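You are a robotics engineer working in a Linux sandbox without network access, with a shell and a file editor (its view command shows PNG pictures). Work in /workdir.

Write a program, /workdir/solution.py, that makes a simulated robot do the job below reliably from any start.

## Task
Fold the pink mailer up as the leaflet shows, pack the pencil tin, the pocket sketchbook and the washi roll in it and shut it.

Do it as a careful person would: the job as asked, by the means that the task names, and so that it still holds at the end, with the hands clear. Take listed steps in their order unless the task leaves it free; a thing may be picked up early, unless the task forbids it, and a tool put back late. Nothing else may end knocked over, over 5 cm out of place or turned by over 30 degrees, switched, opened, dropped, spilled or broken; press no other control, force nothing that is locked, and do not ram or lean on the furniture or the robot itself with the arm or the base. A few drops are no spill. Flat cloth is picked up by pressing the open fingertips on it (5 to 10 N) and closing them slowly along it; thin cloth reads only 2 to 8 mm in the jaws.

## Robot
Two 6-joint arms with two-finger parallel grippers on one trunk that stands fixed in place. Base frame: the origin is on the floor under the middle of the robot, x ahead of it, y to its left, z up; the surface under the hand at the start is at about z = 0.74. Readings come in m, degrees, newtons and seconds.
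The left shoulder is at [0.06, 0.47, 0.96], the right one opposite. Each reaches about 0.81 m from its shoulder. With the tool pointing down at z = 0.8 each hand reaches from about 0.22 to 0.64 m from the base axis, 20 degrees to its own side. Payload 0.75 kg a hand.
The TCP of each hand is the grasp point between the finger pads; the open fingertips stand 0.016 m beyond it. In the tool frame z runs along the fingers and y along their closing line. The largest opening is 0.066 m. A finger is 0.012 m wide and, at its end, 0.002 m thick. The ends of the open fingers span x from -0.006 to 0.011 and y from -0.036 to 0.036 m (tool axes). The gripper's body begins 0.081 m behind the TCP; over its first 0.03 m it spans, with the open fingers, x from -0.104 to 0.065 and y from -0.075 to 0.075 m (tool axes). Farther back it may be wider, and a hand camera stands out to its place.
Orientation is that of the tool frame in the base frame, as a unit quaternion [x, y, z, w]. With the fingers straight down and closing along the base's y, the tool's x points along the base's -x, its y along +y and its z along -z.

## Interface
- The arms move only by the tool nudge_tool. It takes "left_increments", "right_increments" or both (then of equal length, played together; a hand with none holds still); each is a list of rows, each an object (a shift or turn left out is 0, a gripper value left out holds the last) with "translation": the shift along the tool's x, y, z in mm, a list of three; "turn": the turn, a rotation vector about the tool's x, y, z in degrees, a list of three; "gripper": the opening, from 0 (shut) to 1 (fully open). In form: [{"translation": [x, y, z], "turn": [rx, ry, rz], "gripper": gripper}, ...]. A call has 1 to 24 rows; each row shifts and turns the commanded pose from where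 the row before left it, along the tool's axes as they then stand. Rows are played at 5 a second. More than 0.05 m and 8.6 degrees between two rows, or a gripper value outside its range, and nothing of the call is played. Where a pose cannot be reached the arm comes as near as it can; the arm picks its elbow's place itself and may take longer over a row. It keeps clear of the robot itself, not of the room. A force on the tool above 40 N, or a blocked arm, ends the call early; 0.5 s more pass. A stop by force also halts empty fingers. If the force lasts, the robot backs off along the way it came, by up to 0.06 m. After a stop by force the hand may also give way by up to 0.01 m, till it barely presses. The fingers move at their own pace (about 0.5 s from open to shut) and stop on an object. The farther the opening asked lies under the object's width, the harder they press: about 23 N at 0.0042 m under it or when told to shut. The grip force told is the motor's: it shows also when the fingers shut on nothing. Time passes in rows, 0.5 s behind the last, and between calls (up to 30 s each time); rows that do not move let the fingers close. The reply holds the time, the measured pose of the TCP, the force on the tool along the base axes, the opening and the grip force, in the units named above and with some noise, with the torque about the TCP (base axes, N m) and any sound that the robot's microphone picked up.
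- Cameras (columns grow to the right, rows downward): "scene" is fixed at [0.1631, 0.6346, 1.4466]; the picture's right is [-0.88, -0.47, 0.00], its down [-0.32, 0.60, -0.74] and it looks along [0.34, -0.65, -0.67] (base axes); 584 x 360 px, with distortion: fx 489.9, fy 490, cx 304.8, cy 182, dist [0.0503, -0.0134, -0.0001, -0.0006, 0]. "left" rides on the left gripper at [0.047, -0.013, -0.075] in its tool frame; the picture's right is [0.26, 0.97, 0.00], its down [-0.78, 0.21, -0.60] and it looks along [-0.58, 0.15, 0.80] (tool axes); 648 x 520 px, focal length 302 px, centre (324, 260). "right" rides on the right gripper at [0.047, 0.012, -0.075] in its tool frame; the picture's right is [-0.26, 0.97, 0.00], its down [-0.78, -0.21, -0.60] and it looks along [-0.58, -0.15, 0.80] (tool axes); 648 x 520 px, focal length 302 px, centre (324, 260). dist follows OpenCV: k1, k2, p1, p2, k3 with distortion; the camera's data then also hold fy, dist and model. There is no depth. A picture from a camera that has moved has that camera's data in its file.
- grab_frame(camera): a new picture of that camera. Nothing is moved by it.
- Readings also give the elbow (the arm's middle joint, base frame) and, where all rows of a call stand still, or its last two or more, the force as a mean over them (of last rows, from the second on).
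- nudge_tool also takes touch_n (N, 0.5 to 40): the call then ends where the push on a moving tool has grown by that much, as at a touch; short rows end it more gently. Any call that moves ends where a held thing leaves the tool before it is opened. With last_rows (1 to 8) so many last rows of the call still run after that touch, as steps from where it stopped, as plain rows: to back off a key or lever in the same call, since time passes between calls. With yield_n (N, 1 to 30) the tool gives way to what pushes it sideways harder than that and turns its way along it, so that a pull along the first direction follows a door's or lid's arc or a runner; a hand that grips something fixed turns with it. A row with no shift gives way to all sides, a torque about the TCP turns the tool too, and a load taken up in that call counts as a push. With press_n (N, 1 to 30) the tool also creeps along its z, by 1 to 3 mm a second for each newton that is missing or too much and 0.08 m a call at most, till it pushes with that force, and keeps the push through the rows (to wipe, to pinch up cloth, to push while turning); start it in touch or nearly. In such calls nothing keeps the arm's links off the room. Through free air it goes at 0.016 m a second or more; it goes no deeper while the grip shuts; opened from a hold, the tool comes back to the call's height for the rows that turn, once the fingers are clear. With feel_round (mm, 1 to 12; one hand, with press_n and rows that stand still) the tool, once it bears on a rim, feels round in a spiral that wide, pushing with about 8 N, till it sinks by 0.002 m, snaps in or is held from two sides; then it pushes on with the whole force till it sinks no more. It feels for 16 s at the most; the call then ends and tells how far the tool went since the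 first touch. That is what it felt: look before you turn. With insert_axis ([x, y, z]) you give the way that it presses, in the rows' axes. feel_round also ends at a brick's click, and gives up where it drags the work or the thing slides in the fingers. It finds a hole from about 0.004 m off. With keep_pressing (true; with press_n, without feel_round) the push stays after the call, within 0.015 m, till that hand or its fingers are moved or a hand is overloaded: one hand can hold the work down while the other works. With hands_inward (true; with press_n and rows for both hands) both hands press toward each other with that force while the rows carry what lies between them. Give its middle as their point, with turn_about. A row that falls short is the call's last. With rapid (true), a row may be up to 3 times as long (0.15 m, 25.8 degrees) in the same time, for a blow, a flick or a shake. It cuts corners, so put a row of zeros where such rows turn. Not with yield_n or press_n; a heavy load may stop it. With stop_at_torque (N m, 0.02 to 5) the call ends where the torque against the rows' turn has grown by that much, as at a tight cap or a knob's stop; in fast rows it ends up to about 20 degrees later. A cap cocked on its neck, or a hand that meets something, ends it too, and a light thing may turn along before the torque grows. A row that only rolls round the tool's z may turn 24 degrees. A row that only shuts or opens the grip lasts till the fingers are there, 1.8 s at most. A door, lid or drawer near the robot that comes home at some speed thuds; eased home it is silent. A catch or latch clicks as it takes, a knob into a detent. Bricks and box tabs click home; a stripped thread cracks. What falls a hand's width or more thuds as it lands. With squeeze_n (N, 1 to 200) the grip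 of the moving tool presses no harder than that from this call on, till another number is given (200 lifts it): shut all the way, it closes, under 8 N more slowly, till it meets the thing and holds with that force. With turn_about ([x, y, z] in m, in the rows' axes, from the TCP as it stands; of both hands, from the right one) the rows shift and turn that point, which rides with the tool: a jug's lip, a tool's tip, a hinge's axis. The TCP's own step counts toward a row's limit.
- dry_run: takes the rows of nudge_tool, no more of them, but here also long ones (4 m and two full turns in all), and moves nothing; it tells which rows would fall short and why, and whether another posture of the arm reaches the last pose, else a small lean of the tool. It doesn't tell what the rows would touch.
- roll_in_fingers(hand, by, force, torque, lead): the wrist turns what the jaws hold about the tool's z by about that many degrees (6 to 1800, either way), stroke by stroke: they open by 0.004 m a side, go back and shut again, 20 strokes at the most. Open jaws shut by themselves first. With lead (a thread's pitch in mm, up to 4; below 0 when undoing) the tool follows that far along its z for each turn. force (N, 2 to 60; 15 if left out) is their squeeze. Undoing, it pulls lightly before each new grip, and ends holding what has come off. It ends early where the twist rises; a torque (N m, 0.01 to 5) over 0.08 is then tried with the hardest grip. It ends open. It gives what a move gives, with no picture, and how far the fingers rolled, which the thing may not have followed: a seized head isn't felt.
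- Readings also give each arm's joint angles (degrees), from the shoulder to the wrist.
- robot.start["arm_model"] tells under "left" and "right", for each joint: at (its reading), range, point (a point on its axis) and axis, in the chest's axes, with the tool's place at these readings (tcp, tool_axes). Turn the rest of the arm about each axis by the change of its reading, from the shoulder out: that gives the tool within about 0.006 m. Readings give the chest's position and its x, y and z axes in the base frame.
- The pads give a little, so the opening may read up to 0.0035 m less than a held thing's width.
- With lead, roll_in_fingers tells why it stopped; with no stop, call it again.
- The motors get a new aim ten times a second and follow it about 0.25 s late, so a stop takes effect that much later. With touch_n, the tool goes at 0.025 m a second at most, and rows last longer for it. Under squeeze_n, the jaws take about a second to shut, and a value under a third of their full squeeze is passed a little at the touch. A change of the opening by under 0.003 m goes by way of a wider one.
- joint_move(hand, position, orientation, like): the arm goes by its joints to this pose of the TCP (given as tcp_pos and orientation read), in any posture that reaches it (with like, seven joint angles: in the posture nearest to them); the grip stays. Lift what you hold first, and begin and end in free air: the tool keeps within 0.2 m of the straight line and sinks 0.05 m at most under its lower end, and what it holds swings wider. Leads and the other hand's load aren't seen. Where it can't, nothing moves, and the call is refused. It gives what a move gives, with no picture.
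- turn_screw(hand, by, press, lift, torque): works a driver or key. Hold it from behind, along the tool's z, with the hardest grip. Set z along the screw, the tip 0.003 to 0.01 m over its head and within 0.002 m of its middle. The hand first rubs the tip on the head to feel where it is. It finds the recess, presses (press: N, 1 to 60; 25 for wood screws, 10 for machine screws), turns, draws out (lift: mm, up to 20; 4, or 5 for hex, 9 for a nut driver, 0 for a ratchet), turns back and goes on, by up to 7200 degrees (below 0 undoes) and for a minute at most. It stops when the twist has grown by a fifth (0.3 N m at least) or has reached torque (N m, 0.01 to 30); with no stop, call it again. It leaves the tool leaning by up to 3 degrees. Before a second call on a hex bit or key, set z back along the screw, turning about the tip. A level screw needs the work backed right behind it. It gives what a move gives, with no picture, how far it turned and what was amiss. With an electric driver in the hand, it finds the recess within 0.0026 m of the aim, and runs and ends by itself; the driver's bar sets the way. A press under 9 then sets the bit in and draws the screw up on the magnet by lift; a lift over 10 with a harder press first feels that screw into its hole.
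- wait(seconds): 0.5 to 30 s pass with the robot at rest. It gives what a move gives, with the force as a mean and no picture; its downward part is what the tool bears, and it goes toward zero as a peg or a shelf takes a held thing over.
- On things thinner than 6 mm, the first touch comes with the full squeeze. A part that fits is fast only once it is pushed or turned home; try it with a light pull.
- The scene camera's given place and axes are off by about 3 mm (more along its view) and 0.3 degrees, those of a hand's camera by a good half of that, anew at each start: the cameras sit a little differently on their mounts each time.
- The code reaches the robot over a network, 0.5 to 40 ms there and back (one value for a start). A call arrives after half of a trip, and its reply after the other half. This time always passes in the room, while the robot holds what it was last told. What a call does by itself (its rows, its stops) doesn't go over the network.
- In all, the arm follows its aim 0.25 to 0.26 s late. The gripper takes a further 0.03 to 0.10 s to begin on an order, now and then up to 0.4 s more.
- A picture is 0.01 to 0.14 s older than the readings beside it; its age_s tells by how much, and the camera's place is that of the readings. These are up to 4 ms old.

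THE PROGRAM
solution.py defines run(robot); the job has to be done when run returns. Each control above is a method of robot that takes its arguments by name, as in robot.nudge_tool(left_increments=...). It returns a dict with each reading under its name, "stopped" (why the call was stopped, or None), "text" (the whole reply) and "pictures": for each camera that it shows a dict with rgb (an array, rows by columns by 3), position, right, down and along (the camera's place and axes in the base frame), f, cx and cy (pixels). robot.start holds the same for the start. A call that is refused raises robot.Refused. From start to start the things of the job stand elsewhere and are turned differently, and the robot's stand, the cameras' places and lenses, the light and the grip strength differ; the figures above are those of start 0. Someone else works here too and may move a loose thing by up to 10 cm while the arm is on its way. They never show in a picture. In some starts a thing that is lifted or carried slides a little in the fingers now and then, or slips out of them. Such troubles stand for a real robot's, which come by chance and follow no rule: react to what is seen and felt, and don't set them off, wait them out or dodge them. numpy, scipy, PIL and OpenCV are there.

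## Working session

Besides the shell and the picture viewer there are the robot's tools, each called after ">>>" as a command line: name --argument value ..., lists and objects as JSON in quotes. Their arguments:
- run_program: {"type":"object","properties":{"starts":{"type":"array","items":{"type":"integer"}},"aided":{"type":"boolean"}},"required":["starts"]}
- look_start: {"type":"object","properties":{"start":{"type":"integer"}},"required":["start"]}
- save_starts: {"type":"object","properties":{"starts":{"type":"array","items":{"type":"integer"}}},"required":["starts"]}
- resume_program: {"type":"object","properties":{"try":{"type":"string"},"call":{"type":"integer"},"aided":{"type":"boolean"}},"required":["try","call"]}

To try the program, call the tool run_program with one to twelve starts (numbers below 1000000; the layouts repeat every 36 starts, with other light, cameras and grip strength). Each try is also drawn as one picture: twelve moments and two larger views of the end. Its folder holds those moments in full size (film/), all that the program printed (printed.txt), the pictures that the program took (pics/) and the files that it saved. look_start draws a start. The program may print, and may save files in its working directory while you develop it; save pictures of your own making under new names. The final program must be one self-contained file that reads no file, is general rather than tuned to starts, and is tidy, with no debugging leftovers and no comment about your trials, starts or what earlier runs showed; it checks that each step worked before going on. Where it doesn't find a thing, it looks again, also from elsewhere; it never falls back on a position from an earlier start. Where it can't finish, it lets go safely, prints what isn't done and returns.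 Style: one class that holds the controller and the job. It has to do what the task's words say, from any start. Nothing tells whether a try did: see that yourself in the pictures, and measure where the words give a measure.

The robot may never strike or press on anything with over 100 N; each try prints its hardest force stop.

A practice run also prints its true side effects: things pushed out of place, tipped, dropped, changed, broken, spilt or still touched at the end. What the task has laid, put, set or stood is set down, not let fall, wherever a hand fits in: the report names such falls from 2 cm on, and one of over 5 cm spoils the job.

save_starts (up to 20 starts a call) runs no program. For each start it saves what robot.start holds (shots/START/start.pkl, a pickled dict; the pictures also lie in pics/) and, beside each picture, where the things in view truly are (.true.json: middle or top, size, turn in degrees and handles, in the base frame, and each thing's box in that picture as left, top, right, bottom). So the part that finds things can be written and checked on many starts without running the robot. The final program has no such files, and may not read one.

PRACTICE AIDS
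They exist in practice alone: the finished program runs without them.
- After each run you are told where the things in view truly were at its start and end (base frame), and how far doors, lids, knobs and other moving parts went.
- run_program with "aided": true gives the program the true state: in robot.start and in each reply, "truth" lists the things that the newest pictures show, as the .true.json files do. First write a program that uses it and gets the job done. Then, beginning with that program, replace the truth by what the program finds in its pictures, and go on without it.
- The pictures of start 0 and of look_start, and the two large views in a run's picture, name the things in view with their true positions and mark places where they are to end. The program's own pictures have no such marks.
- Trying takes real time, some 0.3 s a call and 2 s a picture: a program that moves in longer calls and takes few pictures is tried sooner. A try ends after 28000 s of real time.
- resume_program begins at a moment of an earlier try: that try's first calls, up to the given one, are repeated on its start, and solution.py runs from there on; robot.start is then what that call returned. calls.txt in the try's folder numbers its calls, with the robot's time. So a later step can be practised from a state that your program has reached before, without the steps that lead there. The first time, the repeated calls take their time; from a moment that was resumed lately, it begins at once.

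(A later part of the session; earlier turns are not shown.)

```bash
cd /workdir; cat src/c_job.py
```

```text
    # ------------------------------------------------------------ folding

    def placed(self, name, point, fold):
        """A point of a panel's outer face, and the pose of that panel."""
        T = panel_poses({**self.fold, **fold})[name]
        return apply(T, [*point, 0]), T

    def work(self, hand, stroke, hold=None, force=0., weights=(1, 1, 1)):
        """Holds the card down with the other hand and goes to the start of a stroke."""
        if hold:
            self.let_go()
            self.make_way(OTHER[hand], [hold, drawn_back(hold, 75)])
            self.hold(OTHER[hand], hold, force)
        self.make_way(hand, stroke)
        self.travel(hand, stroke[0])
        self.move({hand: stroke[1:2]})
        self.settle(hand, 1.5, 2, weights)

    def start(self, name, top=44):
        """Presses one fingertip on a flat panel, squeezes its edge with the other and turns it up till it keeps a little of the fold."""
        out = PANELS[name].out
        axis = np.cross(out, Z)

        def stroke(lean, edge, finger):
            R = spin(out, lean) @ aim(pointing(heading(-out), 2.2), out * finger)
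            foot = np.array([*edge, CARD + sole(R, OPEN)]) - out * (OPEN - 4)
            down = way(foot, R, OPEN, -finger)
            turned = [way(foot, spin(axis, a) @ R, OPEN - 4, -finger, fold={name: a})
                      for a in (0, .8, 2.3, 3.8, *top * np.array([.25, .5, .75, 1, .8, .55]))]
            return [shifted(down, Z * 45), shifted(down, Z * 6), down, *turned, shifted(turned[-1], Z * 60)]

        strokes = list(itertools.starmap(stroke, itertools.product((0, 10, -10, 20, -20, 30, -30, 40, -40), EDGES[name], (1, -1))))
        options = [(*rated, hand) for hand in HANDS for rated in self.ranked(hand, strokes, [name])[:1]]
        if not options:
            raise Halt(f'the {name} is out of reach')
        room, ways, hand = max(options, key=lambda option: option[0] - np.degrees(np.arccos(-option[1][0].pose[2, 2])) / 8)
        self.say('nip', hand, room, ways[0].pose[:3, 2] * 100)
        self.work(hand, ways, weights=(1, 1, 0))
        press = self.bear_down(hand, ways[2], 20)
        shut, *turned = [w._replace(gap=40, force=-press * Z) for w in ways[3:-1]]
        self.move({hand: [shut]}, rest=5, squeeze_n=12)
        self.say('closed', press, self.opening(hand), self.miss(hand))
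        if self.opening(hand) > 50:
            self.move({hand: turned}, 50)
            self.fold[name] = top * KEEPS - 8
        self.say('carried', press, self.opening(hand), self.miss(hand))
        w = self.here(hand)._replace(gap=OPEN)
        self.move({hand: [w, shifted(w, 0)]}, rest=2, squeeze_n=200)
        self.move({hand: [shifted(w, 60 * Z)]})

    def slide(self, path):
        """Pinches a raised flap and slides the mailer by it through these poses, as far as the arm reaches."""
        def stroke(name, top, edge, lean, finger):
            out, rest = PANELS[name].out, self.fold[name]

            def at(a, gap, back=0.):
                point, T = self.placed(name, edge, {name: a})
                R = spin(np.cross(out, Z), max(0, 42 - a)) @ T[:3, :3] @ aim(spin(Z, lean) @ -out, Z * finger)
                clear = np.interp(a, (25, 42), (0, gap / 2)) - (0 if gap else CARD / 2)
                return way(point + R[:, 2] * depth - T[:3, 2] * clear + T[:3, :3] @ out * back, R, gap, -finger, fold={name: a})

            depth = min(20, (self.placed(name, edge, {})[0][2] - 3 - abs(lean) / 10) / np.sin(np.radians(46)))
            held = [shifted(at(a, 0), 2 * Z) for a in np.linspace(max(rest, 42), max(rest, top), 3)]
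            after = max(rest, top * KEEPS - 6)
            return ([shifted(at(rest, 30, depth + 14), 45 * Z), at(rest, 30, depth + 14), at(rest, 30), *held],
                    [shifted(at(max(after, 42), 0), 2 * Z), at(after, 30), at(after, 30, depth + 14), shifted(at(after, 30, depth + 14), 45 * Z)])

        def carried(w, pose):
            return w._replace(pose=inv(self.box) @ pose @ w.pose)

        flaps = [name for name in ('front wall', 'right inner wall', 'left inner wall')
                 if self.fold[name] > 9 and (name == 'front wall' or self.fold[name.replace('inner', 'outer')] < 15)]
        best = 0, 0
        for name, top, lean in itertools.product(flaps, (42, 66, 90), (0, 18, -18, 32, -32)):
            for edge, hand, finger in itertools.product(EDGES[name], HANDS[::-1], (1, -1)):
                there, away = stroke(name, top, edge, lean, finger)
                poses = np.array([carried(w, pose).pose for pose in path for w in (there[-1], away[0], away[-1])])
                rooms = np.minimum(self.reach(hand, poses, 30), hand_distance(poses, 30, self.things())).reshape(-1, 3).min(1)
                swings = np.abs(np.diff(inverse(hand, self.box @ np.array([there[-1].pose, *poses[::3]])), axis=0)).max(1)
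                count = np.cumprod((rooms > 0) & (swings < 90)).sum()
                if count and (count, min(rooms[:count].min(), 6)) > best[:2]:
                    room = min(rooms[:count].min(), 6, self.clearance(hand, there, [name]))
                    if room > -3 and (count, room) > best[:2]:
                        best = count, room, hand, there, away
            if best[:2] == (len(path), 6):
                break
        if not best[0]:
            raise Halt('no flap to slide the mailer by')
        count, room, hand, there, away = best
        self.say('slide', hand, count, room, there[-1].fold, there[-1].pose[:3, 2] * 100)
        self.travel(OTHER[hand], self.parked(OTHER[hand]))
        self.work(hand, there)
        self.move({hand: there[2:3]}, 60)
        self.move({hand: there[3:4]}, 35, rest=4)
        self.say('pinched', self.opening(hand), self.miss(hand))
        self.move({hand: there[4:] + [carried(there[-1], pose) for pose in path[:count]]}, 80, rest=1)
        self.box = path[count - 1]
        self.move({hand: away[:2]}, 50, rest=1)
        self.move({hand: away[2:]})
        self.fold.update(away[-1].fold)

    def lift(self, hand, crease, name, edges, top, spots, push, force=14.):
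        """Gets a finger under the raised edge of a panel, folds the crease to the angle top and lets it set."""
        out = PANELS[crease].out
        axis, start = np.cross(out, Z), self.fold[crease]
        leans = np.array((0, 12, 24, 34)) * -SIDE[hand] * -out[1] if out[1] else (0, 12, -12, 24, -24)

        def stroke(first, last, edge, lean, finger):
            def under(a, load=1):
                point, T = self.placed(name, edge, {crease: a})
                slant, gap = np.interp(a, (25, 110), (first, last)), np.interp(a, (55, 95), (OPEN, 30))
                R = spin(out, lean) @ aim(pointing(heading(-out), slant), out * finger)
                steep = spin(axis, max(a, 85 - slant))
                depth = min(11 + sole(R, OPEN), point[2] - 2.5 - sole(R, OPEN)) if a < 77 else 11 + sole(R, OPEN)
                inward = -out * np.interp(a, (20, 60), (push, 0))
                w = way(point - steep @ out * depth, R, gap, finger, (T[:3, 2] * push + inward) * load, {crease: a})
                return touching(w, apply(T, patch(name, *edge)), -steep[:, 2], finger)

            ways = [shifted(under(start), out * 8 + Z * 45), shifted(under(start), out * 8)]
            ways += [under(a) for a in np.linspace(start, top, int((top - start) / 12) + 2)]
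            ways += [under(a, 0) for a in np.linspace(top, max(start, top * KEEPS - 10), 5)[1:]]
            return ways + [shifted(ways[-1], out * 8 + Z * 45)]

        strokes = itertools.starmap(stroke, itertools.product((22, 8), (8, 20, 32), edges, leans, (1, -1)))
        self.press_through(hand, *self.plan(hand, strokes, spots, [name]), force, 5)

    def press_through(self, hand, ways, hold, force, back):
        self.say('tool', ways[0].pose[:3, 2] * 100)
        self.work(hand, ways, hold, force)
        self.move({hand: ways[2:-back]}, 70, rest=3)
        self.say('pressed', self.miss(hand), self.miss(self.holding))
        self.move({hand: ways[-back:]}, 80)
        self.fold.update({name: max(self.fold[name], a * KEEPS - 7) for name, a in ways[-back - 1].fold.items()})

    def push(self, hand, crease, name, contact, top, spots, load, force=20.):
        """Folds a crease that is already raised to the angle top, with shut fingertips on the outer face of a panel."""
        start = self.fold[crease]
        angles = np.linspace(start, top, int((top - start) / 18) + 2)
        contacts = [contact(a) for a in angles]
        places = [self.placed(name, point, fold) for point, _, fold in contacts]
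        arm = np.concatenate([where - np.outer(np.arange(90, 220, 20), pointing(90 + 90 * SIDE[hand], 35)) for where, _ in places])
        cloud = np.concatenate([widened(arm, 70), self.obstacles()] + [card_points({**self.fold, **fold}) for *_, fold in contacts])
        room, hold = self.best_hold(*self.holds(OTHER[hand], spots), cloud, 6)
        if hold is None:
            raise Halt('no room to hold the mailer')
        self.say('hold', round(room), apply(hold.pose, TIP), hold.pose[:3, 2] * 100)
        others = np.r_[thinned(widened(self.arm_points(OTHER[hand], hold), 8), 12), self.things()]
        ways = [Way(pose, 0., T[:3, 2] * load, fold)
                for pose, (_, T), (*_, fold) in zip(self.route(hand, name, contacts, others), places, contacts)]
        near = shifted(ways[0], -unit(ways[0].force * [1, 1, 0]) * 9)
        back = [shifted(w, 0) for w in ways[max(0, np.searchsorted(angles, top * KEEPS - 4) - 1):-1][::-1]]
        stroke = [shifted(near, -near.pose[:3, 2] * 35), near, *ways, *back, shifted(back[-1], -back[-1].pose[:3, 2] * 35)]
        self.press_through(hand, stroke, hold, force, len(back) + 1)

    def swing(self, hand, end, top):
        """Pushes an ear round its upright crease, low down so that its wall does not give way."""
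        name, s = f'{hand} {end} ear', SIDE[hand]
        y, low = np.sign(PANELS[name].outline[0, 1]), 51.5 + 12 / np.sin(np.radians(self.fold[f'{end} wall']))

        def contact(a):
            late = np.interp(a, (45, 85), (0, 1))
            return (s * (115 - 2 * late), y * (low + 3 * late)), 16 + 6 * late, {name: a}

        self.push(hand, name, name, contact, top, [(-10 * s, 0), (-25 * s, 0), (-45 * s, 0)], 2.3, 22)

    def bend_back_wall(self):
        """Pushes the lid forward from behind, lower down the farther it goes, so that its own crease does not give way."""
        def contact(a):
            late = np.interp(a, (65, 105), (0, 1))
            return (103 - 20 * late, 184 - 42 * late), 18, {'back wall': a}

        self.push('right', 'back wall', 'right lid wing', contact, 146, [(-105, -10), (-122, -10), (-138, -10)], 2, 20)

    def brace(self, hand):
        """Presses on the two ears of one side and draws them together: that stands both walls upright and holds the box."""
        s, ears = SIDE[hand], [f'{hand} {end} ear' for end in ('front', 'back')]
        self.let_go()

        def stroke(tilt, finger):
            def at(t, force):
                fold = {name: self.fold[name] + (91 - self.fold[name]) * t for name in ('front wall', 'back wall', *ears)}
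                front, back = [self.placed(ear, (116 * s, y), fold)[0] for ear, y in zip(ears, (-102.8, 102.8))]
                R = aim(pointing(heading(back - front) + 90 * s, tilt), (back - front) * finger)
                lower = unit(R[:, 2] * 61 + R[:, 0] * 22 * np.sign(R[2, 0]))
                tip = (front + back) / 2 + lower * 14 + R[:, 0] * 5.5 * np.sign(R[2, 0])
                return way(tip, R, min(OPEN, norm((back - front)[:2]) - 5), 0, -Z * force, fold)

            return [shifted(at(0, 0), Z * 50 + s * 15 * X), shifted(at(0, 0), Z * 10), at(0, 9), at(.5, 9), at(1, 9), at(1, 18)]

        ways = self.roomiest(hand, itertools.starmap(stroke, itertools.product((56, 50, 62), (1, -1))), ears)
        self.work(hand, ways)
        self.move({hand: ways[2:]}, 15, rest=1)
        self.say('braced', self.opening(hand), self.miss(hand))
        self.fold.update(ways[-1].fold)
        self.holding = hand

    def rock(self):
        """Shifts the bracing hand's load from one ear to the other."""
        w = self.here(self.holding)
        self.move({self.holding: [w._replace(pose=w.pose @ frame(p=TIP) @ frame(spin(Z, a)) @ frame(p=-TIP), gap=w.gap - 4)
                                  for a in (4, 8, 8, 0, -8, -8, 0)]})

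    def open_lid(self, hand, to):
        """Bends the lid back, out of the hands' way."""
        def stroke(x, azimuth, tilt, roll):
            def at(a):
                point, T = self.placed('lid', (x * SIDE[hand], 195), {'lid': a})
                R = aim(pointing(90 + azimuth * SIDE[hand], tilt + (a - to) / 4), spin(Z, roll) @ X)
                return way(point + T[:3, 2] * 6, R, fold={'lid': a})

            ways = list(map(at, np.linspace(self.fold['lid'], to, 7)))
            return [shifted(ways[0], 15 * Z - 25 * Y), *ways, *ways[-2:2:-1], shifted(ways[3], 30 * Z - 15 * Y)]

        strokes = itertools.starmap(stroke, itertools.product((50,), (30, 15, 50), (30, 38, 22), range(0, 360, 45)))
        ways = self.roomiest(hand, strokes, ['lid', 'tuck flap'])
        self.travel(hand, ways[0])
        self.move({hand: ways[1:8]}, 90, rest=2)
        self.say('lid', self.miss(hand))
        self.move({hand: ways[8:]})
        self.fold['lid'] = to * KEEPS

    def roll_over(self, hand):
        """Rolls a raised side wall over its ears: one finger takes the inner wall round, the other backs the outer wall."""
        s, names = SIDE[hand], [f'{hand} {part}' for part in SIDE_WALL]
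        first = np.array([self.fold[name] for name in names[:3]])
        stages = [*np.linspace(first, np.maximum(first, (90, 35, 38)), 5), (90, 46, 50), (90, 57, 63), (90, 66, 76), (90, 70, 88), (90, 68, 100), (90, 68, 108)]

        def stroke(early, tilt, y, finger):
            def at(outer, top, inner):
                fold = dict(zip(names, (outer, top, inner, 90, 90) if outer > 80 else (outer, top, inner)))
                lean = np.interp(outer + top + inner, (60, 100, 180, 240, 266), (46, 36, 20, 8, 0))
                R = spin(X, np.interp(lean, (20, 36), (tilt, early))) @ aim(pointing(90 + 90 * s, lean), -s * finger * X)
                point, T = self.placed(names[2], (192 * s, y), fold)
                gap = np.clip((86 - s * point[0]) / np.cos(np.radians(lean)), 13, OPEN)
                w = way(point, R, gap, finger, T[:3, 2] * 2, fold)
                return touching(w, apply(T, patch(names[2], 192 * s, y)), -T[:3, 2], finger)

            ways = list(itertools.starmap(at, stages))
            near = shifted(ways[0], s * 10 * X)
            return [shifted(near, s * 30 * X + 20 * Z), near, *ways]

        ways = self.roomiest(hand, itertools.starmap(stroke, itertools.product((8, 0), (16, 8), (0, -8, 8), (s, -s))), names)
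        self.work(hand, ways)
        self.move({hand: ways[2:]}, 55, rest=1)
        self.fold.update(ways[-1].fold)
        self.say('rolled', self.opening(hand), self.miss(hand))

    def seat(self, hand, braced):
        """Pinches the rolled wall, leaning out of the way of the other hand, which presses its ridge till the tab clicks."""
        s, far, names = SIDE[hand], OTHER[hand], tuple(f'{hand} {part}' for part in SIDE_WALL)
        upright = aim(-Z, X * np.sign(self.here(hand).pose[0, 1]))
        alongs = [pointing(90 - s * (90 - azimuth), tilt) for tilt in (24, 32, 16, 40) for azimuth in (-15, -30, 0, -45)]
        turns = [aim(along, np.cross(along, spin(Z, yaw) @ X)) for along in alongs for yaw in (0, 180, 25, -25, 155, 205)]
        presses = np.array([way(np.array([76 * s, y, 68.5]), R).pose for R in turns for y in (24, 36, 12)])
        room = np.min([self.reach(far, presses, 0), self.reach(far, presses @ frame(p=-45 * Z), 0),
                       hand_distance(presses, 0, card_points(self.fold), BODY) - 5,
                       hand_distance(presses, 0, card_points(self.fold, names), FINGERS) + 2], 0)
        options = []
        for tilt, y in itertools.product((32, 24, 40, 46), (0, -8, 8, 16)):
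            pinch = way(np.array([80 * s, y, 35]), spin(X, tilt) @ upright, 20)
            free = np.minimum(room, min(8, self.clearance(hand, [pinch], names) + 4))
            for sunk, allowed in (0, 0), (45, 6):
                apart_by = hand_distance(frame(p=-sunk * Z) @ presses[free > -6], 0, self.arm_points(hand, pinch))
                free[free > -6] = np.minimum(free[free > -6], apart_by + allowed)
            options.append((free.max(), pinch, Way(presses[free.argmax()], 0., np.zeros(3), {})))
        free, pinch, press = max(options, key=lambda option: option[0])
        if free <= -6:
            raise Halt(f'no room to press the {names[1]}')
        self.say('seat', free, apply(pinch.pose, TIP), pinch.pose[:3, 2] * 100, apply(press.pose, TIP), press.pose[:3, 2] * 100, press.pose[:3, 0] * 100)
        clicks = self.clicks
        self.move({hand: [pinch]}, 40)
        self.settle(hand, 2, 2)
        self.move({hand: [pinch._replace(gap=0)]}, rest=6, squeeze_n=6)
        self.say('pinched', self.opening(hand), self.miss(hand))
        if braced:
            self.rock()
        self.move({hand: [pinch._replace(gap=0)]}, rest=4, squeeze_n=22)
        self.say('pinched', self.opening(hand), self.miss(hand))
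        self.let_go()
        self.move({hand: [pinch._replace(gap=0)]}, rest=2, squeeze_n=3)
        self.say('released', self.opening(hand), self.miss(hand))
        press = shifted(press, X * self.miss(hand)[0])
        self.travel(far, shifted(press, 12 * Z - 60 * press.pose[:3, 2]))
        for off in 0, -3, 3:
            if self.clicks > clicks:
                break
            over = shifted(press, Z * 9 + X * s * off)
            self.move({far: [over]}, 50)
            self.settle(far, 1.2, 3, (1, .3, 0))
            for force in 6, 11, 16, 21, 26:
                self.move({far: [shifted(over, -10 * Z)._replace(force=force * (s * .2 * X - Z))]}, 25, rest=1)
                self.say('press', off, force, self.miss(far))
                if self.clicks > clicks and force > 15 or self.miss(far)[2] < -7:
                    break
            self.move({far: [over]}, 40)
        self.move({far: [shifted(press, 12 * Z - 60 * press.pose[:3, 2])]})
        self.move({hand: [pinch._replace(gap=26)]}, rest=2, squeeze_n=200)
        self.move({hand: [shifted(pinch, -60 * pinch.pose[:3, 2])._replace(gap=26)]})
        self.fold.update(zip(names, (90, 82, 98, 90, 90) if self.clicks > clicks else (55, 45, 58)))

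    def from_side(self, hand, T, slant, finger):
        """The tool's axes for fingers that come from the side and close across a panel that lies at T."""
        return T[:3, :3] @ aim(spin(Z, slant * SIDE[hand]) @ X * -SIDE[hand], Z * finger)

    def hold_lid(self, hand):
        """Pinches the lid from the side, across its flat wing."""
        s, name, T = SIDE[hand], f'{hand} lid wing', panel_poses(self.fold)['lid']
        self.let_go()

        def stroke(slant, finger):
            R = self.from_side(hand, T, slant, finger)
            grip = way(apply(T, [52 * s, 160, CARD / 2]), R, 56)
            return [shifted(grip, -far * R[:, 2]) for far in (125, 90, 45, 0)]

        ways = self.roomiest(hand, itertools.starmap(stroke, itertools.product((12, 0, 24), (1, -1))), [name, 'lid'])
        self.work(hand, ways)
        self.move({hand: ways[2:]}, 80)
        self.move({hand: [ways[-1]._replace(gap=0)]}, rest=4)
        self.say('lid held', self.opening(hand), self.miss(hand))
        self.holding, self.way_out, self.fold[name] = hand, ways[::-1], 0.

    def bend(self, hand, crease, name, ys, top, spots=()):
        """Pinches a panel from the side and turns it round a crease."""
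        s, start, rest = SIDE[hand], self.fold[crease], top * KEEPS - 8

        def stroke(slant, y, finger):
            def at(a, gap=0, back=0):
                T = panel_poses({**self.fold, crease: a})[name]
                R = self.from_side(hand, T, slant, finger)
                return way(apply(T, [50 * s, y, CARD / 2]) - back * R[:, 2], R, gap, fold={crease: a})

            clear = 28 if name == 'tuck flap' else 85
            return [at(start, 44, clear + 40), at(start, 44, clear), at(start, 44), *map(at, np.linspace(start, top, 10)),
                    *map(at, np.linspace(top, rest, 5)), at(rest, 36), at(rest, 36, clear + 30)]

        strokes = itertools.starmap(stroke, itertools.product((0, 12, -12, 24, 36), ys, (1, -1)))
        ways, hold = self.plan(hand, strokes, spots, [name, 'lid', f'{hand} lid wing'])
        self.work(hand, ways, hold, 18)
        self.move({hand: ways[2:3]}, 60)
        self.move({hand: ways[3:4]}, rest=5, squeeze_n=14)
        self.say('pinched', self.opening(hand), self.miss(hand))
        self.move({hand: ways[4:13]}, 80, rest=2)
        self.say('bent', self.opening(hand), self.miss(hand))
        self.move({hand: ways[13:-2]}, 80)
        self.move({hand: ways[-2:-1]}, rest=2, squeeze_n=200)
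        self.move({hand: ways[-1:]})
        self.fold.update(ways[-1].fold)

    def fold_wing(self, hand):
        """One finger takes the wing round while the other goes behind the lid; then the two press it flat and hold the lid."""
        s, name, T = SIDE[hand], f'{hand} lid wing', panel_poses(self.fold)['lid']

        def stroke(slant, finger):
            R = self.from_side(hand, T, slant, finger)

            def at(x, z, a, gap=46, load=0):
                force = T[:3, :3] @ spin(Y, -s * a) @ Z * load
                return way(apply(T, [s * (72 + x), 168 + max(0, x - 10) * np.tan(np.radians(slant)), z]), R, gap, finger, force, {name: a})

            arc = [at(38 * np.cos(np.radians(a)), 38 * np.sin(np.radians(a)), a, load=1.3 * (a > 0)) for a in np.linspace(-25, 90, 7)]
            return [at(105, -18, 0), at(66, -18, 0), *arc, at(-26, 36, 126, load=1.7), at(-44, 34, 142, 42, 1.5),
                    at(-54, 21, 157, 25), at(-59, 10, 170, 0),
                    at(-54, 21, 157, 25), at(-44, 34, 142, 42), at(-24, 36, 122), at(10, 36, 92), at(70, 36, 92)]

        strokes = itertools.starmap(stroke, itertools.product((12, 0, 24), (1, -1)))
        ways = self.roomiest(hand, strokes, [name, 'lid'])
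        self.work(hand, ways)
        self.move({hand: ways[2:-7]}, 70)
        self.move({hand: ways[-7:-5]}, 30, rest=3)
        self.say('wing pressed', self.opening(hand), self.miss(hand))
        self.let_go()
        self.fold.update(ways[-1].fold)
        self.holding, self.way_out = hand, ways[-5:]

    def lower_lid(self, hand, to=68):
        """Draws the lid forward from behind with shut fingers, so that its wings enter the box."""
        s, start = SIDE[hand], self.fold['lid']

        def stroke(x, lean, roll):
            def at(a):
                fold = {'lid': a, 'back wall': np.interp(a, (-30, 20), (self.fold['back wall'], 90))}
                corner, T = self.placed('lid', (x * s, 214.4), fold)
                R = aim(spin(Y, lean * s) @ -Z, spin(Z, roll) @ X)
                down = unit(R[:, 2] * np.interp(a, (0, 20), (1, 0)) - T[:3, 1] * np.interp(a, (0, 20), (0, 1)))
                return touching(way(corner + down * 30, R, force=T[:3, 2], fold=fold), apply(T, patch('lid', x * s, 198)),
                                unit(Y * np.interp(a, (0, 20), (1, 0)) - T[:3, 2] * np.interp(a, (0, 20), (0, 1))))

            ways = list(map(at, np.linspace(start, to, int((to - start) / 12) + 2)))
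            near, back = shifted(ways[0], 10 * Y), [shifted(at(a), 0) for a in np.linspace(to, to - 40, 4)[1:]]
            return [shifted(near, -125 * near.pose[:3, 2]), shifted(near, -45 * near.pose[:3, 2]), near, *ways, *back, shifted(back[-1], 70 * Z)]

        strokes = itertools.starmap(stroke, itertools.product((25, 40), (16, 24, 32, 8), (90, 270, 0, 180)))
        ways, hold = self.plan(hand, strokes, [(-82 * s, y, 66) for y in (0, -20)], LID)
        self.work(hand, ways, hold, 18)
        self.move({hand: ways[2:-4]}, 60, rest=1)
        self.say('lowered', self.miss(hand))
        self.move({hand: ways[-4:]}, 50)
        self.fold.update({'lid': 21., 'back wall': 90.})

    def tuck(self, hand):
        """Two fingers straddle the lid's front edge, bend the flap in behind the front wall and bring the lid down."""
        s, lid, flap = SIDE[hand], self.fold['lid'], self.fold['tuck flap']
        stages = [*np.linspace((lid, flap), (52, 126), 6), (60, 126), (69, 122)]

        def stroke(x, lean, finger):
            def at(lid, flap, tilt=None):
                fold = {'lid': lid, 'tuck flap': flap, 'back wall': 90}
                rear, front = self.placed('lid', (x * s, 177), fold)[0], self.placed('tuck flap', (x * s, 247), fold)[0]
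                across = unit(rear - front) if tilt is None else spin(X, tilt) @ Y
                R = aim(spin(across, lean * s) @ np.cross(across, X), across * finger)
                return way(rear + R[:, 2] * -5.5 * np.sin(np.radians(lean)), R, norm(rear - front) if tilt is None else OPEN, finger, fold=fold)

            ways = list(itertools.starmap(at, stages)) + [at(71, 108, 24), at(80, 98, 16), at(91, 90, 16)]
            return [drawn_back(ways[0], 65), shifted(ways[0], -14 * ways[0].pose[:3, 2]), *ways]

        ways = self.roomiest(hand, itertools.starmap(stroke, itertools.product((20, 35), (8, 16, 24, 0), (1, -1))), LID)
        self.work(hand, ways)
        self.move({hand: ways[2:]}, 40)
        self.press_shut(hand, ways[-1])

    def press_shut(self, hand, w):
        """With one fingertip on the lid and the other before the front wall, draws the walls upright so that the flap wedges."""
        closed = shifted(w, 9.5 * Y + 3 * Z)._replace(gap=40, force=-12 * Z)
        self.move({hand: [w._replace(force=-10 * Z)]}, 30, rest=1)
        self.say('on lid', self.miss(hand))
        self.move({hand: [closed]}, 8, rest=4, squeeze_n=8)
        self.say('shut', self.opening(hand), self.miss(hand))
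        self.move({hand: [shifted(closed, 2 * Z)._replace(gap=56), shifted(closed, 14 * Z)._replace(gap=56)]}, 15, squeeze_n=200)
        self.move({hand: [drawn_back(closed, 70)._replace(gap=56)]})
        self.fold.update({'front wall': 90., 'back wall': 90., 'lid': 91., 'tuck flap': 88.})

    # ------------------------------------------------------------ packing

    def pack(self, name):
        """Takes a thing from where it was seen and sets it down at its spot in the box."""
        hand, (pose, size) = 'left', self.places[name]
        here, there, gap = inv(self.box) @ pose, frame(p=[*THINGS[name].spot, CARD]), size[0] + 7
        turns = range(0, 360, 30 if size[0] == size[1] else 180)
        self.carrying = name

        def stroke(T, R, heights, gap):
            low = way(apply(T, Z * (3.5 + sole(R, OPEN))), T[:3, :3] @ R, gap)
            return [shifted(low, -far * low.pose[:3, 2]) for far in heights]

        options = []
        for tilt in 0, 10, -10, 20, -20, 30, -30:
            R = aim(pointing(90, tilt), X)
            picks = [stroke(here @ frame(spin(Z, turn)), R, (90, 28, 0), min(OPEN, gap + 15)) for turn in turns]
            puts = [stroke(there @ frame(spin(Z, turn)), R, (115, 28, 0), gap) for turn in (0, 180)]
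            picks, puts = [self.ranked(hand, strokes, enough=6.)[:1] for strokes in (picks, puts)]
            options += [(min(pick[0], put[0]), pick[1], put[1]) for pick in picks for put in puts]
        self.carrying = None
        if not options:
            raise Halt(f'the {name} is out of reach')
        room, pick, put = max(options, key=lambda option: option[0])
        self.say('pack', name, room, pick[0].pose[:3, 2] * 100, put[0].pose[:3, 2] * 100)
        self.make_way(hand, pick + put)
        self.travel(hand, pick[0])
        misfit, place = find_thing(self.shot(hand), name, self.floor)
        self.say('again', misfit, place and place.pose[:3, 3] - pose[:3, 3])
        if misfit > 30 or norm(place.pose[:3, 3] - pose[:3, 3]) > 8:
            raise Halt(f'the {name} has moved')
        self.move({hand: pick[1:2]})
        self.settle(hand, 1.5, 2)
        self.move({hand: pick[2:]}, 40)
        self.settle(hand, 1.5, 1, (0, 0, 1))
        self.move({hand: [pick[2]._replace(gap=0)]}, rest=5, squeeze_n=18)
        self.say('gripped', self.opening(hand), self.miss(hand))
        if abs(self.opening(hand) + 1.5 - size[0]) > 4:
            raise Halt(f'the {name} is not in the fingers')
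        self.carrying, off = name, (self.miss(hand)[2] + .5) * Z
        self.move({hand: [shifted(pick[2], 30 * Z)._replace(gap=0), pick[0]._replace(gap=0)]}, 80)
        self.travel(hand, put[0]._replace(gap=0))
        self.move({hand: [put[1]._replace(gap=0)]}, 80)
        self.settle(hand, 1.2, 3)
        self.move({hand: [shifted(put[2], off)._replace(gap=0, force=-2 * Z)]}, 30, rest=1)
        self.say('put', self.opening(hand), self.miss(hand))
        self.carrying, self.places[name] = None, Place(self.box @ there, size)
        self.move({hand: [shifted(put[2], off)]}, rest=3, squeeze_n=200)
        self.move({hand: put[1::-1]}, 60)
```

```bash
cd /workdir; cat src/d_steps.py; cat dev/harness.py
```

```text
    # ------------------------------------------------------------ the job

    def attempt(self, what, done, action, *moved, tries=3):
        """Acts, looks and acts again till a step is done; without what, the job goes on even if it is not."""
        trouble = 'it did not hold'
        for _ in range(tries):
            if done():
                return
            self.mark(what)
            try:
                action()
                self.let_go()
            except Halt as halt:
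                trouble = halt
                self.say('TROUBLE', halt)
                self.back_off()
            self.look(*moved)
        if what and not done():
            raise Halt(f'{what}: {trouble}')

    def spot(self, wanted, fold):
        """The nearest pose, turned alike, at which the card lies on the table and keeps clear of the tray and the leaflet."""
        poses, shifts = panel_poses(fold), corners(np.arange(-150, 101, 5), np.arange(-150, 151, 5), [0])
        card = apply(wanted, thinned(np.concatenate([apply(poses[name], panel_points(name)) for name in PANELS]), 12))
        base = apply(wanted, panel_points('base'))
        shifts = shifts[(shifts @ self.ahead < self.from_leaflet(card).min() - 12) & (shifts @ self.ahead > self.front + 5 - (base @ self.ahead).min())]
        for shift in shifts[norm(shifts, axis=1).argsort()]:
            if beyond(self.tray, card[card[:, 2] < TABLE + 35] + shift).min() > 14:
                return frame(p=shift) @ wanted
        return wanted

    def place(self, x, y, yaw=-90, fold=None):
        """Slides the mailer to where both arms can work on it, with room for the creases to go as far as fold."""
        to = self.spot(planar(x, y, yaw), {**self.fold, **(fold or {})})

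        def slide():
            self.slide([self.spot(between(self.box, to, t), self.fold) for t in np.linspace(0, 1, 7)[1:-1]] + [to])

        self.say('place', to[:2, 3])
        self.attempt(None, lambda: np.less(apart(self.box, to), (12, 4)).all(), slide, *[name for name in EDGES if self.fold[name] > 9], tries=4)

    def fold_to(self, name, least, action, *moved):
        self.attempt(f'folding the {name}', lambda: self.fold[name] > least, action, name, *moved)

    def start_fold(self, name):
        self.fold_to(name, 11, lambda: self.start(name))

    def raise_walls(self):
        self.start_fold(min(('right inner wall', 'front wall', 'left inner wall'), key=lambda name: (self.box[:3, :3] @ PANELS[name].out) @ [.2, 1, 0]))
        self.place(370, -110)
        for name in 'right inner wall', 'left inner wall', 'right lid wing':
            self.start_fold(name)
        self.fold_to('back wall', 30, lambda: self.lift(
            'right', 'back wall', 'right lid wing', [(103, 196.5)], 108, [(-20, 0), (-40, 0), (-60, 0), (-60, -25)], 1.5), 'lid')
        self.place(378, -110)
        self.start_fold('front wall')
        self.fold_to('front wall', 65, lambda: self.lift(
            'right', 'front wall', 'front wall', [(24, -114.3), (44, -114.3), (62, -114.3)], 144, [(-25, 30), (-45, 30), (-60, 25)], 3, 22))
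        self.fold_to('back wall', 64, self.bend_back_wall, 'lid')

    def fold_ears(self):
        for end, hand in itertools.product(('front', 'back'), HANDS):
            self.fold_to(f'{hand} {end} ear', 72, lambda: self.swing(hand, end, 165), f'{end} wall')

    def roll_wall(self, hand):
        s, first, (outer, top, inner, *ears) = SIDE[hand], not self.latched, [f'{hand} {part}' for part in SIDE_WALL]
        spots = [(-20 * s, 0), (-40 * s, 0), (0, 0)] if first else [(-81 * s, 0, 66)]

        def roll():
            if first:
                self.brace(OTHER[hand])
                if self.fold['lid'] > -30:
                    self.open_lid(hand, -100)
                self.look('lid', 'front wall', 'back wall')
            self.roll_over(hand)
            self.seat(hand, first)

        self.fold_to(outer, 35, lambda: self.lift(hand, outer, inner, [(214 * s, -20)], 100, spots, 1.5, 16), top, inner)
        if first:
            self.place(345, -50, fold={'back wall': 85, 'lid': -90})
        self.attempt(f'locking the {hand} wall', lambda: self.fold[outer] > 82 and self.fold[top] + self.fold[inner] > 160, roll, outer, top, inner)
        self.fold.update(zip((outer, top, inner, *ears), (90, 82, 98, 90, 90)))
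        self.latched.append(hand)
        self.place(340, 0)

    def is_packed(self, name):
        pose, size = self.places[name]
        return beyond(Place(self.box @ frame(p=3 * Y), (132, 94)), outline_points(self.places[name])).max() < 0

    def pack_things(self):
        for name in THINGS:
            self.mark(name)
            for _ in range(7):
                self.find(name)
                if self.is_packed(name):
                    break
                try:
                    self.pack(name)
                except Halt as halt:
                    self.say('TROUBLE', halt)
                    self.back_off()
            else:
                raise Halt(f'packing the {name}')
            self.packed.append(name)
        self.look()

    def fold_lid_flaps(self):
        def fold():
            self.hold_lid('left')
            if self.fold['tuck flap'] < 50:
                self.bend('right', 'tuck flap', 'tuck flap', [243], 140)
            self.fold_wing('right')
            self.fold_wing('left')

        self.attempt('folding the lid\'s flaps', lambda: self.fold['tuck flap'] > 50 and min(self.fold[name] for name in LID[2:]) > 78, fold, *LID)

    def shut(self):
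        def close():
            self.lower_lid('right')
            self.look('lid')
            self.tuck('right')

        self.place(350, 0, -94)
        self.attempt('shutting the lid', lambda: self.fold['back wall'] + self.fold['lid'] > 175, close, 'lid', 'tuck flap', tries=1)

    def steps(self):
        return [('find the mailer and the things', self.prepare), ('raise the front and back walls', self.raise_walls),
                ('fold the ears in', self.fold_ears), ('roll the left wall over', lambda: self.roll_wall('left')),
                ('roll the right wall over', lambda: self.roll_wall('right')), ('pack the things', self.pack_things),
                ('fold the lid\'s wings and flap', self.fold_lid_flaps), ('shut the lid', self.shut)]

    def prepare(self):
        self.find_mailer()
        self.survey(self.calibrate())
import sys, pickle, traceback, time, os, glob
sys.path.insert(0, '/workdir/dev')
PARTS = sorted(f for f in os.listdir('/workdir/src') if f.endswith('.py'))
SOURCE = '\n'.join(open('/workdir/src/' + f).read() for f in PARTS)
open(f'/tmp/joined{os.getpid()}.py', 'w').write(SOURCE); os.replace(f'/tmp/joined{os.getpid()}.py', '/tmp/joined.py')
exec(compile(SOURCE, '/tmp/joined.py', 'exec'))
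cv2.setNumThreads(1)
np.set_printoptions(precision=1, suppress=True, linewidth=200)
def ab(k): return ''.join(w[0] for w in k.split()).upper()
def mm(T): T = T.copy(); T[:3, 3] *= 1000; return T

class Counting:
    def __init__(s, robot, dev): s.r, s.dev, s.start, s.Refused = robot, dev, robot.start, getattr(robot, 'Refused', Exception)
    def __getattr__(s, k):
        def call(**a):
            o = getattr(s.r, k)(**a); d = s.dev; d.n += 1
            for l in o.get('text', '').split('\n'):
                if k != 'grab_frame' and (':' not in l[:22] and 'joints allow' not in l and 'stopped' not in l or 'sound' in l or 'heard' in l): d.say('NOTE', l[:160])
            if o.get('stopped'): d.say('STOP', o['stopped'][11:85])
            if k != 'grab_frame':
                d.now = o
                for h in HANDS:
                    if h + '_increments' in a: d.say('.', h[0], len(a[h + '_increments']), 'F', np.array(o[h + '_force']), 'ask', d.force[h], 'tip', apply(inv(d.box) @ d.pose(h), TIP), 'miss', d.miss(h), 'gap', d.opening(h), 'bias', d.bias[h][:3])
            else:
                t = {t['name'].replace('pink mailer ', ''): t for t in o.get('truth', [])}
                d.truth = t if a['camera'] == 'scene' else {**d.truth, **t}
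                pic = dict(o['pictures'][a['camera']]); pic['rgb'] = cv2.imencode('.png', pic['rgb'])[1]
                pickle.dump(dict(n=d.n, cam=a['camera'], pic=pic, truth=t, state=d.state(),
                                 now={k: v for k, v in d.now.items() if k not in ('pictures', 'truth', 'text')}), d.log); d.log.flush()
            return o
        return call

def true_state(truth, fold):
    fold = {**fold, **{k: t['now'] for k, t in truth.items() if k in CREASES}}
    m = truth.get('pink mailer')
    if not m: return fold, None
    A, B, yaw = [[0, 0]], [np.array(m['centre'][:2]) * 1000], m['yaw']
    for k, t in truth.items():
        if k in CREASES and PANELS[k].parent == 'base':
            A.append(PANELS[k].hinge[:2]); B.append(np.array(t['pivot'][:2]) * 1000)
    A, B = np.array(A), np.array(B); a, b = A - A.mean(0), B - B.mean(0)
    if len(A) > 3: yaw += np.clip(wrap(np.degrees(np.arctan2((a[:, 0] * b[:, 1] - a[:, 1] * b[:, 0]).sum(), (a * b).sum())) - yaw), -.5, .5)
    return fold, planar(*(B.mean(0) - spin(Z, yaw)[:2, :2] @ A.mean(0)), yaw)

class Dev(Packer):
    def __init__(s, robot, resume=None):
        s.n, s.log, s.f, s.t0, s.truth, s.stage, s.O = 0, open('log.pkls', 'wb'), open('out.txt', 'w', buffering=1), time.time(), {}, 0, np.eye(4)
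        super().__init__(Counting(robot, s))
        if resume: s.__dict__.update(pickle.load(open(glob.glob(f'/workdir/runs/{resume[0]}*')[0] + f'/state{resume[1]}.pkl', 'rb')))
    def state(s): return {k: v for k, v in s.__dict__.items() if k not in ('robot', 'now', 'log', 'f', 't0', 'truth', 'seen')}
    def say(s, *a): print(s.n, *[round(float(x), 1) if isinstance(x, float) else str(x)[:40] if isinstance(x, Halt) and 'stopped' in str(x) else x for x in a], file=s.f)
    def mark(s, name=''):
        pickle.dump(s.state(), open(f'state{s.n}.pkl', 'wb')); s.say('MARK', name or '', f'{time.time() - s.t0:.0f}s cpu{time.process_time():.0f}')
    def peek(s, *cams):
        s.truth = {}
        for c in cams or ['scene']: s.robot.grab_frame(camera=c)
        fold, box = true_state(s.truth, s.fold)
        D = inv(s.box) @ s.O @ box if box is not None else np.eye(4)
        return ' '.join(f'{ab(k)}={v:.0f}' for k, v in fold.items() if abs(v - s.fold[k]) > 1.4) + f' | {D[0, 3]:.0f} {D[1, 3]:.0f} {heading(D[:, 0]):.1f} t{s.truth.get("pink mailer", {}).get("tilt")}'
    def survey(s, shots):
        super().survey(shots)
        _, box = true_state({t['name'].replace('pink mailer ', ''): t for t in s.robot.start.get('truth', [])}, s.fold)
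        if box is not None: s.O = s.box @ inv(box); s.say('frame', s.box[:2, 3] - box[:2, 3], heading(s.O[:, 0]))
        s.say('survey', heading(s.ahead), s.front, s.rear, s.tray.pose[:2, 3], heading(s.tray.pose[:, 0]))
    def checked(s, fit, moved):
        fold, box = true_state(s.truth, fit.fold)
        a, n = sum(fit.found.values()); D = inv(s.box) @ fit.box
        text = ' '.join(f'{ab(k)}={v:.0f}' + (f'(!{fold[k]:.0f})' if abs(v - fold[k]) > 3 else '') for k, v in fit.fold.items()
                        if k in moved or abs(v - s.fold[k]) > 3 or abs(v - fold[k]) > 3)
        if box is not None:
            E = inv(s.O @ box) @ fit.box; text += f' err {E[0, 3]:.1f} {E[1, 3]:.1f} {heading(E[:, 0]):.1f}' + (f' TILT {s.truth["pink mailer"]["tilt"]}' if s.truth['pink mailer']['tilt'] > 1 else '')
        s.say('LOOK', f'{a:.0f}/{n:.0f} ({fit.box[0, 3]:.0f},{fit.box[1, 3]:.0f},{heading(fit.box[:, 0]):.0f}) d({D[0, 3]:.0f},{D[1, 3]:.0f},{heading(D[:, 0]):.0f})', text)
    def go(s, last=8):
        for s.stage, (name, step) in list(enumerate(s.steps()))[s.stage:last]:
            s.mark('STAGE ' + name); step()
        s.stage += 1; s.say('FINISHED')

def dev(resume=None, cls=None):
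    def deco(f):
        def run(robot):
            d = (cls or Dev)(robot, resume)
            try: f(d)
            except Halt as e: d.say('HALT', e)
            except Exception: d.say('\n'.join(l[:150] for l in traceback.format_exc().split('\n') if '^^' not in l)[-700:])
            d.mark('end')
        return run
    return deco

def read_log(run):
    f, out = open(glob.glob(f'/workdir/runs/{run}*')[0] + '/log.pkls', 'rb'), []
    try:
        while True: out.append(pickle.load(f))
    except (EOFError, pickle.UnpicklingError): return out
def picture(e): return dict(e['pic'], rgb=cv2.imdecode(e['pic']['rgb'], 1))
```

```bash
cd /workdir; sed -n 300,343p src/a_geom.py; sed -n 1,85p src/b_motion.py
```

```text
TURNS = np.array([frame(aim(pointing(azimuth, tilt), spin(Z, azimuth + roll) @ X))
                  for tilt, azimuth, roll in itertools.product(range(10, 65, 9), range(0, 360, 12), range(0, 360, 30))])

SKIN = np.concatenate([np.linspace((x0, y * 2.5, 16), (x1, y * 29, -45), 30) for x0, x1 in ((-1.5, -27), (9.5, 29)) for y in (1, -1)])


def against(name, T, point, spread):
    """The poses in which shut fingers touch the outer face of a panel that lies at T, or its edge, near a point of it."""
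    local = frame(T[:3, :3].T) @ TURNS
    local = local[local[:, 2, 2] > -.4]
    local[:, :3, 3] = [*point, 0] - local[:, :3, :3] @ TIP
    skin, sides = apply(local, SKIN), ConvexHull(PANELS[name].outline).equations
    height = np.where((skin[..., :2] @ sides[:, :2].T + sides[:, 2]).max(2) < 0, skin[..., 2], -np.inf)
    local[:, 2, 3] -= height.max(1)
    return T @ local[norm(skin[np.arange(len(skin)), height.argmax(1), :2] - point, axis=1) < spread]


def sole(R, gap=0.):
    """How far the lowest corner of a fingertip (of both, if shut) lies under the tip's middle."""
    return 5 * abs(R[2, 0]) + (0 if gap else 2.5 * abs(R[2, 1]))


@functools.lru_cache(None)
def patch(name, x, y):
    """Dense points of a panel's outer face round one of its points."""
    outline = PANELS[name].outline
    rim = [np.linspace(a, b, int(norm(a - b) / 1.5) + 2) for a, b in zip(outline, np.roll(outline, -1, 0))]
    grid = corners(*[np.arange(-21, 22, 1.5) + c for c in (x, y)], [1])
    points = np.concatenate(rim + [grid[(grid @ ConvexHull(outline).equations.T).max(1) < 0, :2]])
    return np.c_[points, np.zeros(len(points))]


def touching(w, cloud, away, finger=0):
    """The waypoint moved along away till its finger (0: both) just touches the cloud."""
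    local, along = (cloud - w.pose[:3, 3]) @ w.pose[:3, :3], away @ w.pose[:3, :3]
    shifts = []
    for planes, _ in gripper(round(w.gap))[{1: slice(1), -1: slice(1, 2), 0: FINGERS}[finger]]:
        rate = planes[:, :3] @ along + 1e-9
        t = (local @ planes[:, :3].T + planes[:, 3]) / rate
        enter, leave = t[:, rate > 0].max(1), t[:, rate < 0].min(1)
        shifts += list(leave[enter <= leave])
    return w._replace(pose=frame(p=away * max(shifts, default=0)) @ w.pose)
class Packer:
    """Controller and job."""

    def __init__(self, robot):
        self.robot, self.now = robot, robot.start
        self.offsets = {h: np.zeros(6) for h in HANDS}
        self.mount = {camera: np.eye(4) for camera in CAMERAS}
        self.table_colour = {camera: np.array([5.2, 0, -.09]) for camera in CAMERAS}
        self.box = np.eye(4)
        self.fold = dict.fromkeys(CREASES, 0.)
        self.ahead, self.front, self.rear = X, -np.inf, np.inf
        self.tray, self.places, self.packed, self.latched = None, {}, [], []
        self.holding = self.way_out = self.carrying = None
        self.clicks = 0
        self.commanded, self.goal, self.force, self.going, self.bias, self.trim, self.learning = ({} for _ in range(7))
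        self.gap = dict.fromkeys(HANDS, OPEN)
        self.take_readings()

    # ------------------------------------------------------------ moving

    def joints(self, hand):
        return np.delete(np.array(self.now[f'{hand}_joint angles'], float), 2)

    def reading(self, hand):
        return frame(Rotation.from_quat(self.now[f'{hand}_orientation']).as_matrix(), np.array(self.now[f'{hand}_tcp_pos']) * 1000)

    def correction(self, hand, q, offsets):
        return forward(hand, q + offsets) @ inv(forward(hand, q))

    def pose(self, hand):
        """Where the tool truly is."""
        return self.correction(hand, self.joints(hand), self.offsets[hand]) @ self.reading(hand)

    def opening(self, hand):
        return max(0., self.now[f'{hand}_finger_gap'] * 1000)

    def here(self, hand):
        return Way(inv(self.box) @ self.goal[hand], self.gap[hand], self.box[:3, :3].T @ self.force[hand], {})

    def miss(self, hand):
        """From the fingertips' goal to where they are, in the box frame."""
        return self.box[:3, :3].T @ (apply(self.pose(hand), TIP) - apply(self.goal[hand], TIP))

    def take_readings(self):
        """At the start and after a stop the arms are commanded so that they stay where they are."""
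        for hand in HANDS:
            q = inverse(hand, self.reading(hand))
            self.commanded[hand], self.goal[hand] = forward(hand, q - .87 * sag(hand, q)), self.pose(hand)
            self.force[hand], self.learning[hand] = np.zeros(3), .5
            self.going[hand], self.bias[hand], self.trim[hand] = np.zeros((3, 6))

    def command(self, hand, T, force):
        """The pose to ask for so that the soft joints bring the tool to T, pushing with that force."""
        q = inverse(hand, T)
        self.going[hand] = np.clip(self.going[hand] + (q - inverse(hand, self.goal[hand])) / .12, -1, 1)
        self.goal[hand], self.force[hand] = T, force
        return forward(hand, q - self.offsets[hand] - sag(hand, q) + self.bias[hand] + self.trim[hand]
                       + DEAD_BAND * self.going[hand] + tip_jacobian(hand, q).T @ force / STIFFNESS)

    def rows(self, hand, ways, speed):
        """The rows that lead through waypoints, each with the number of the waypoint that it leads to."""
        rows = []
        for number, w in enumerate(ways):
            A, B, gap = self.goal[hand], self.box @ w.pose, self.gap[hand]
            start, end = self.force[hand], self.box[:3, :3] @ w.force
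            far, turn = apart(A, B)
            swing = np.abs(inverse(hand, B) - inverse(hand, A)).max()
            n = int(np.ceil(max(far / speed * 5, turn / 7, swing / 10, .01)))
            for t in np.arange(1, n + 1) / n:
                last, asked = self.commanded[hand], self.command(hand, between(A, B, t), start + (end - start) * t)
                cuts = int(max(np.array(apart(last, asked)) / [49, 8.5])) + 1
                step = inv(last) @ between(last, asked, 1 / cuts)
                for _ in range(cuts):
                    shift = self.commanded[hand][:3, :3].T @ (asked[:3, 3] - last[:3, 3]) / cuts
                    self.commanded[hand] = self.commanded[hand] @ frame(step[:3, :3], shift)
                    wanted = gap + (w.gap - gap) * t
                    if abs(wanted - self.gap[hand]) > 3.1 or t == 1 and w.gap in (0, OPEN):
                        self.gap[hand] = wanted
                    rows.append(({'translation': shift.tolist(), 'turn': rotvec(step[:3, :3]).tolist(),
                                  'gripper': float(np.clip(self.gap[hand] / OPEN, 0, 1))}, number))
        return rows

    def move(self, paths, speed=120., rest=0, **options):
        """Plays waypoints, for one hand or both."""
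        rows = {hand: self.rows(hand, ways, speed) for hand, ways in paths.items()}
```

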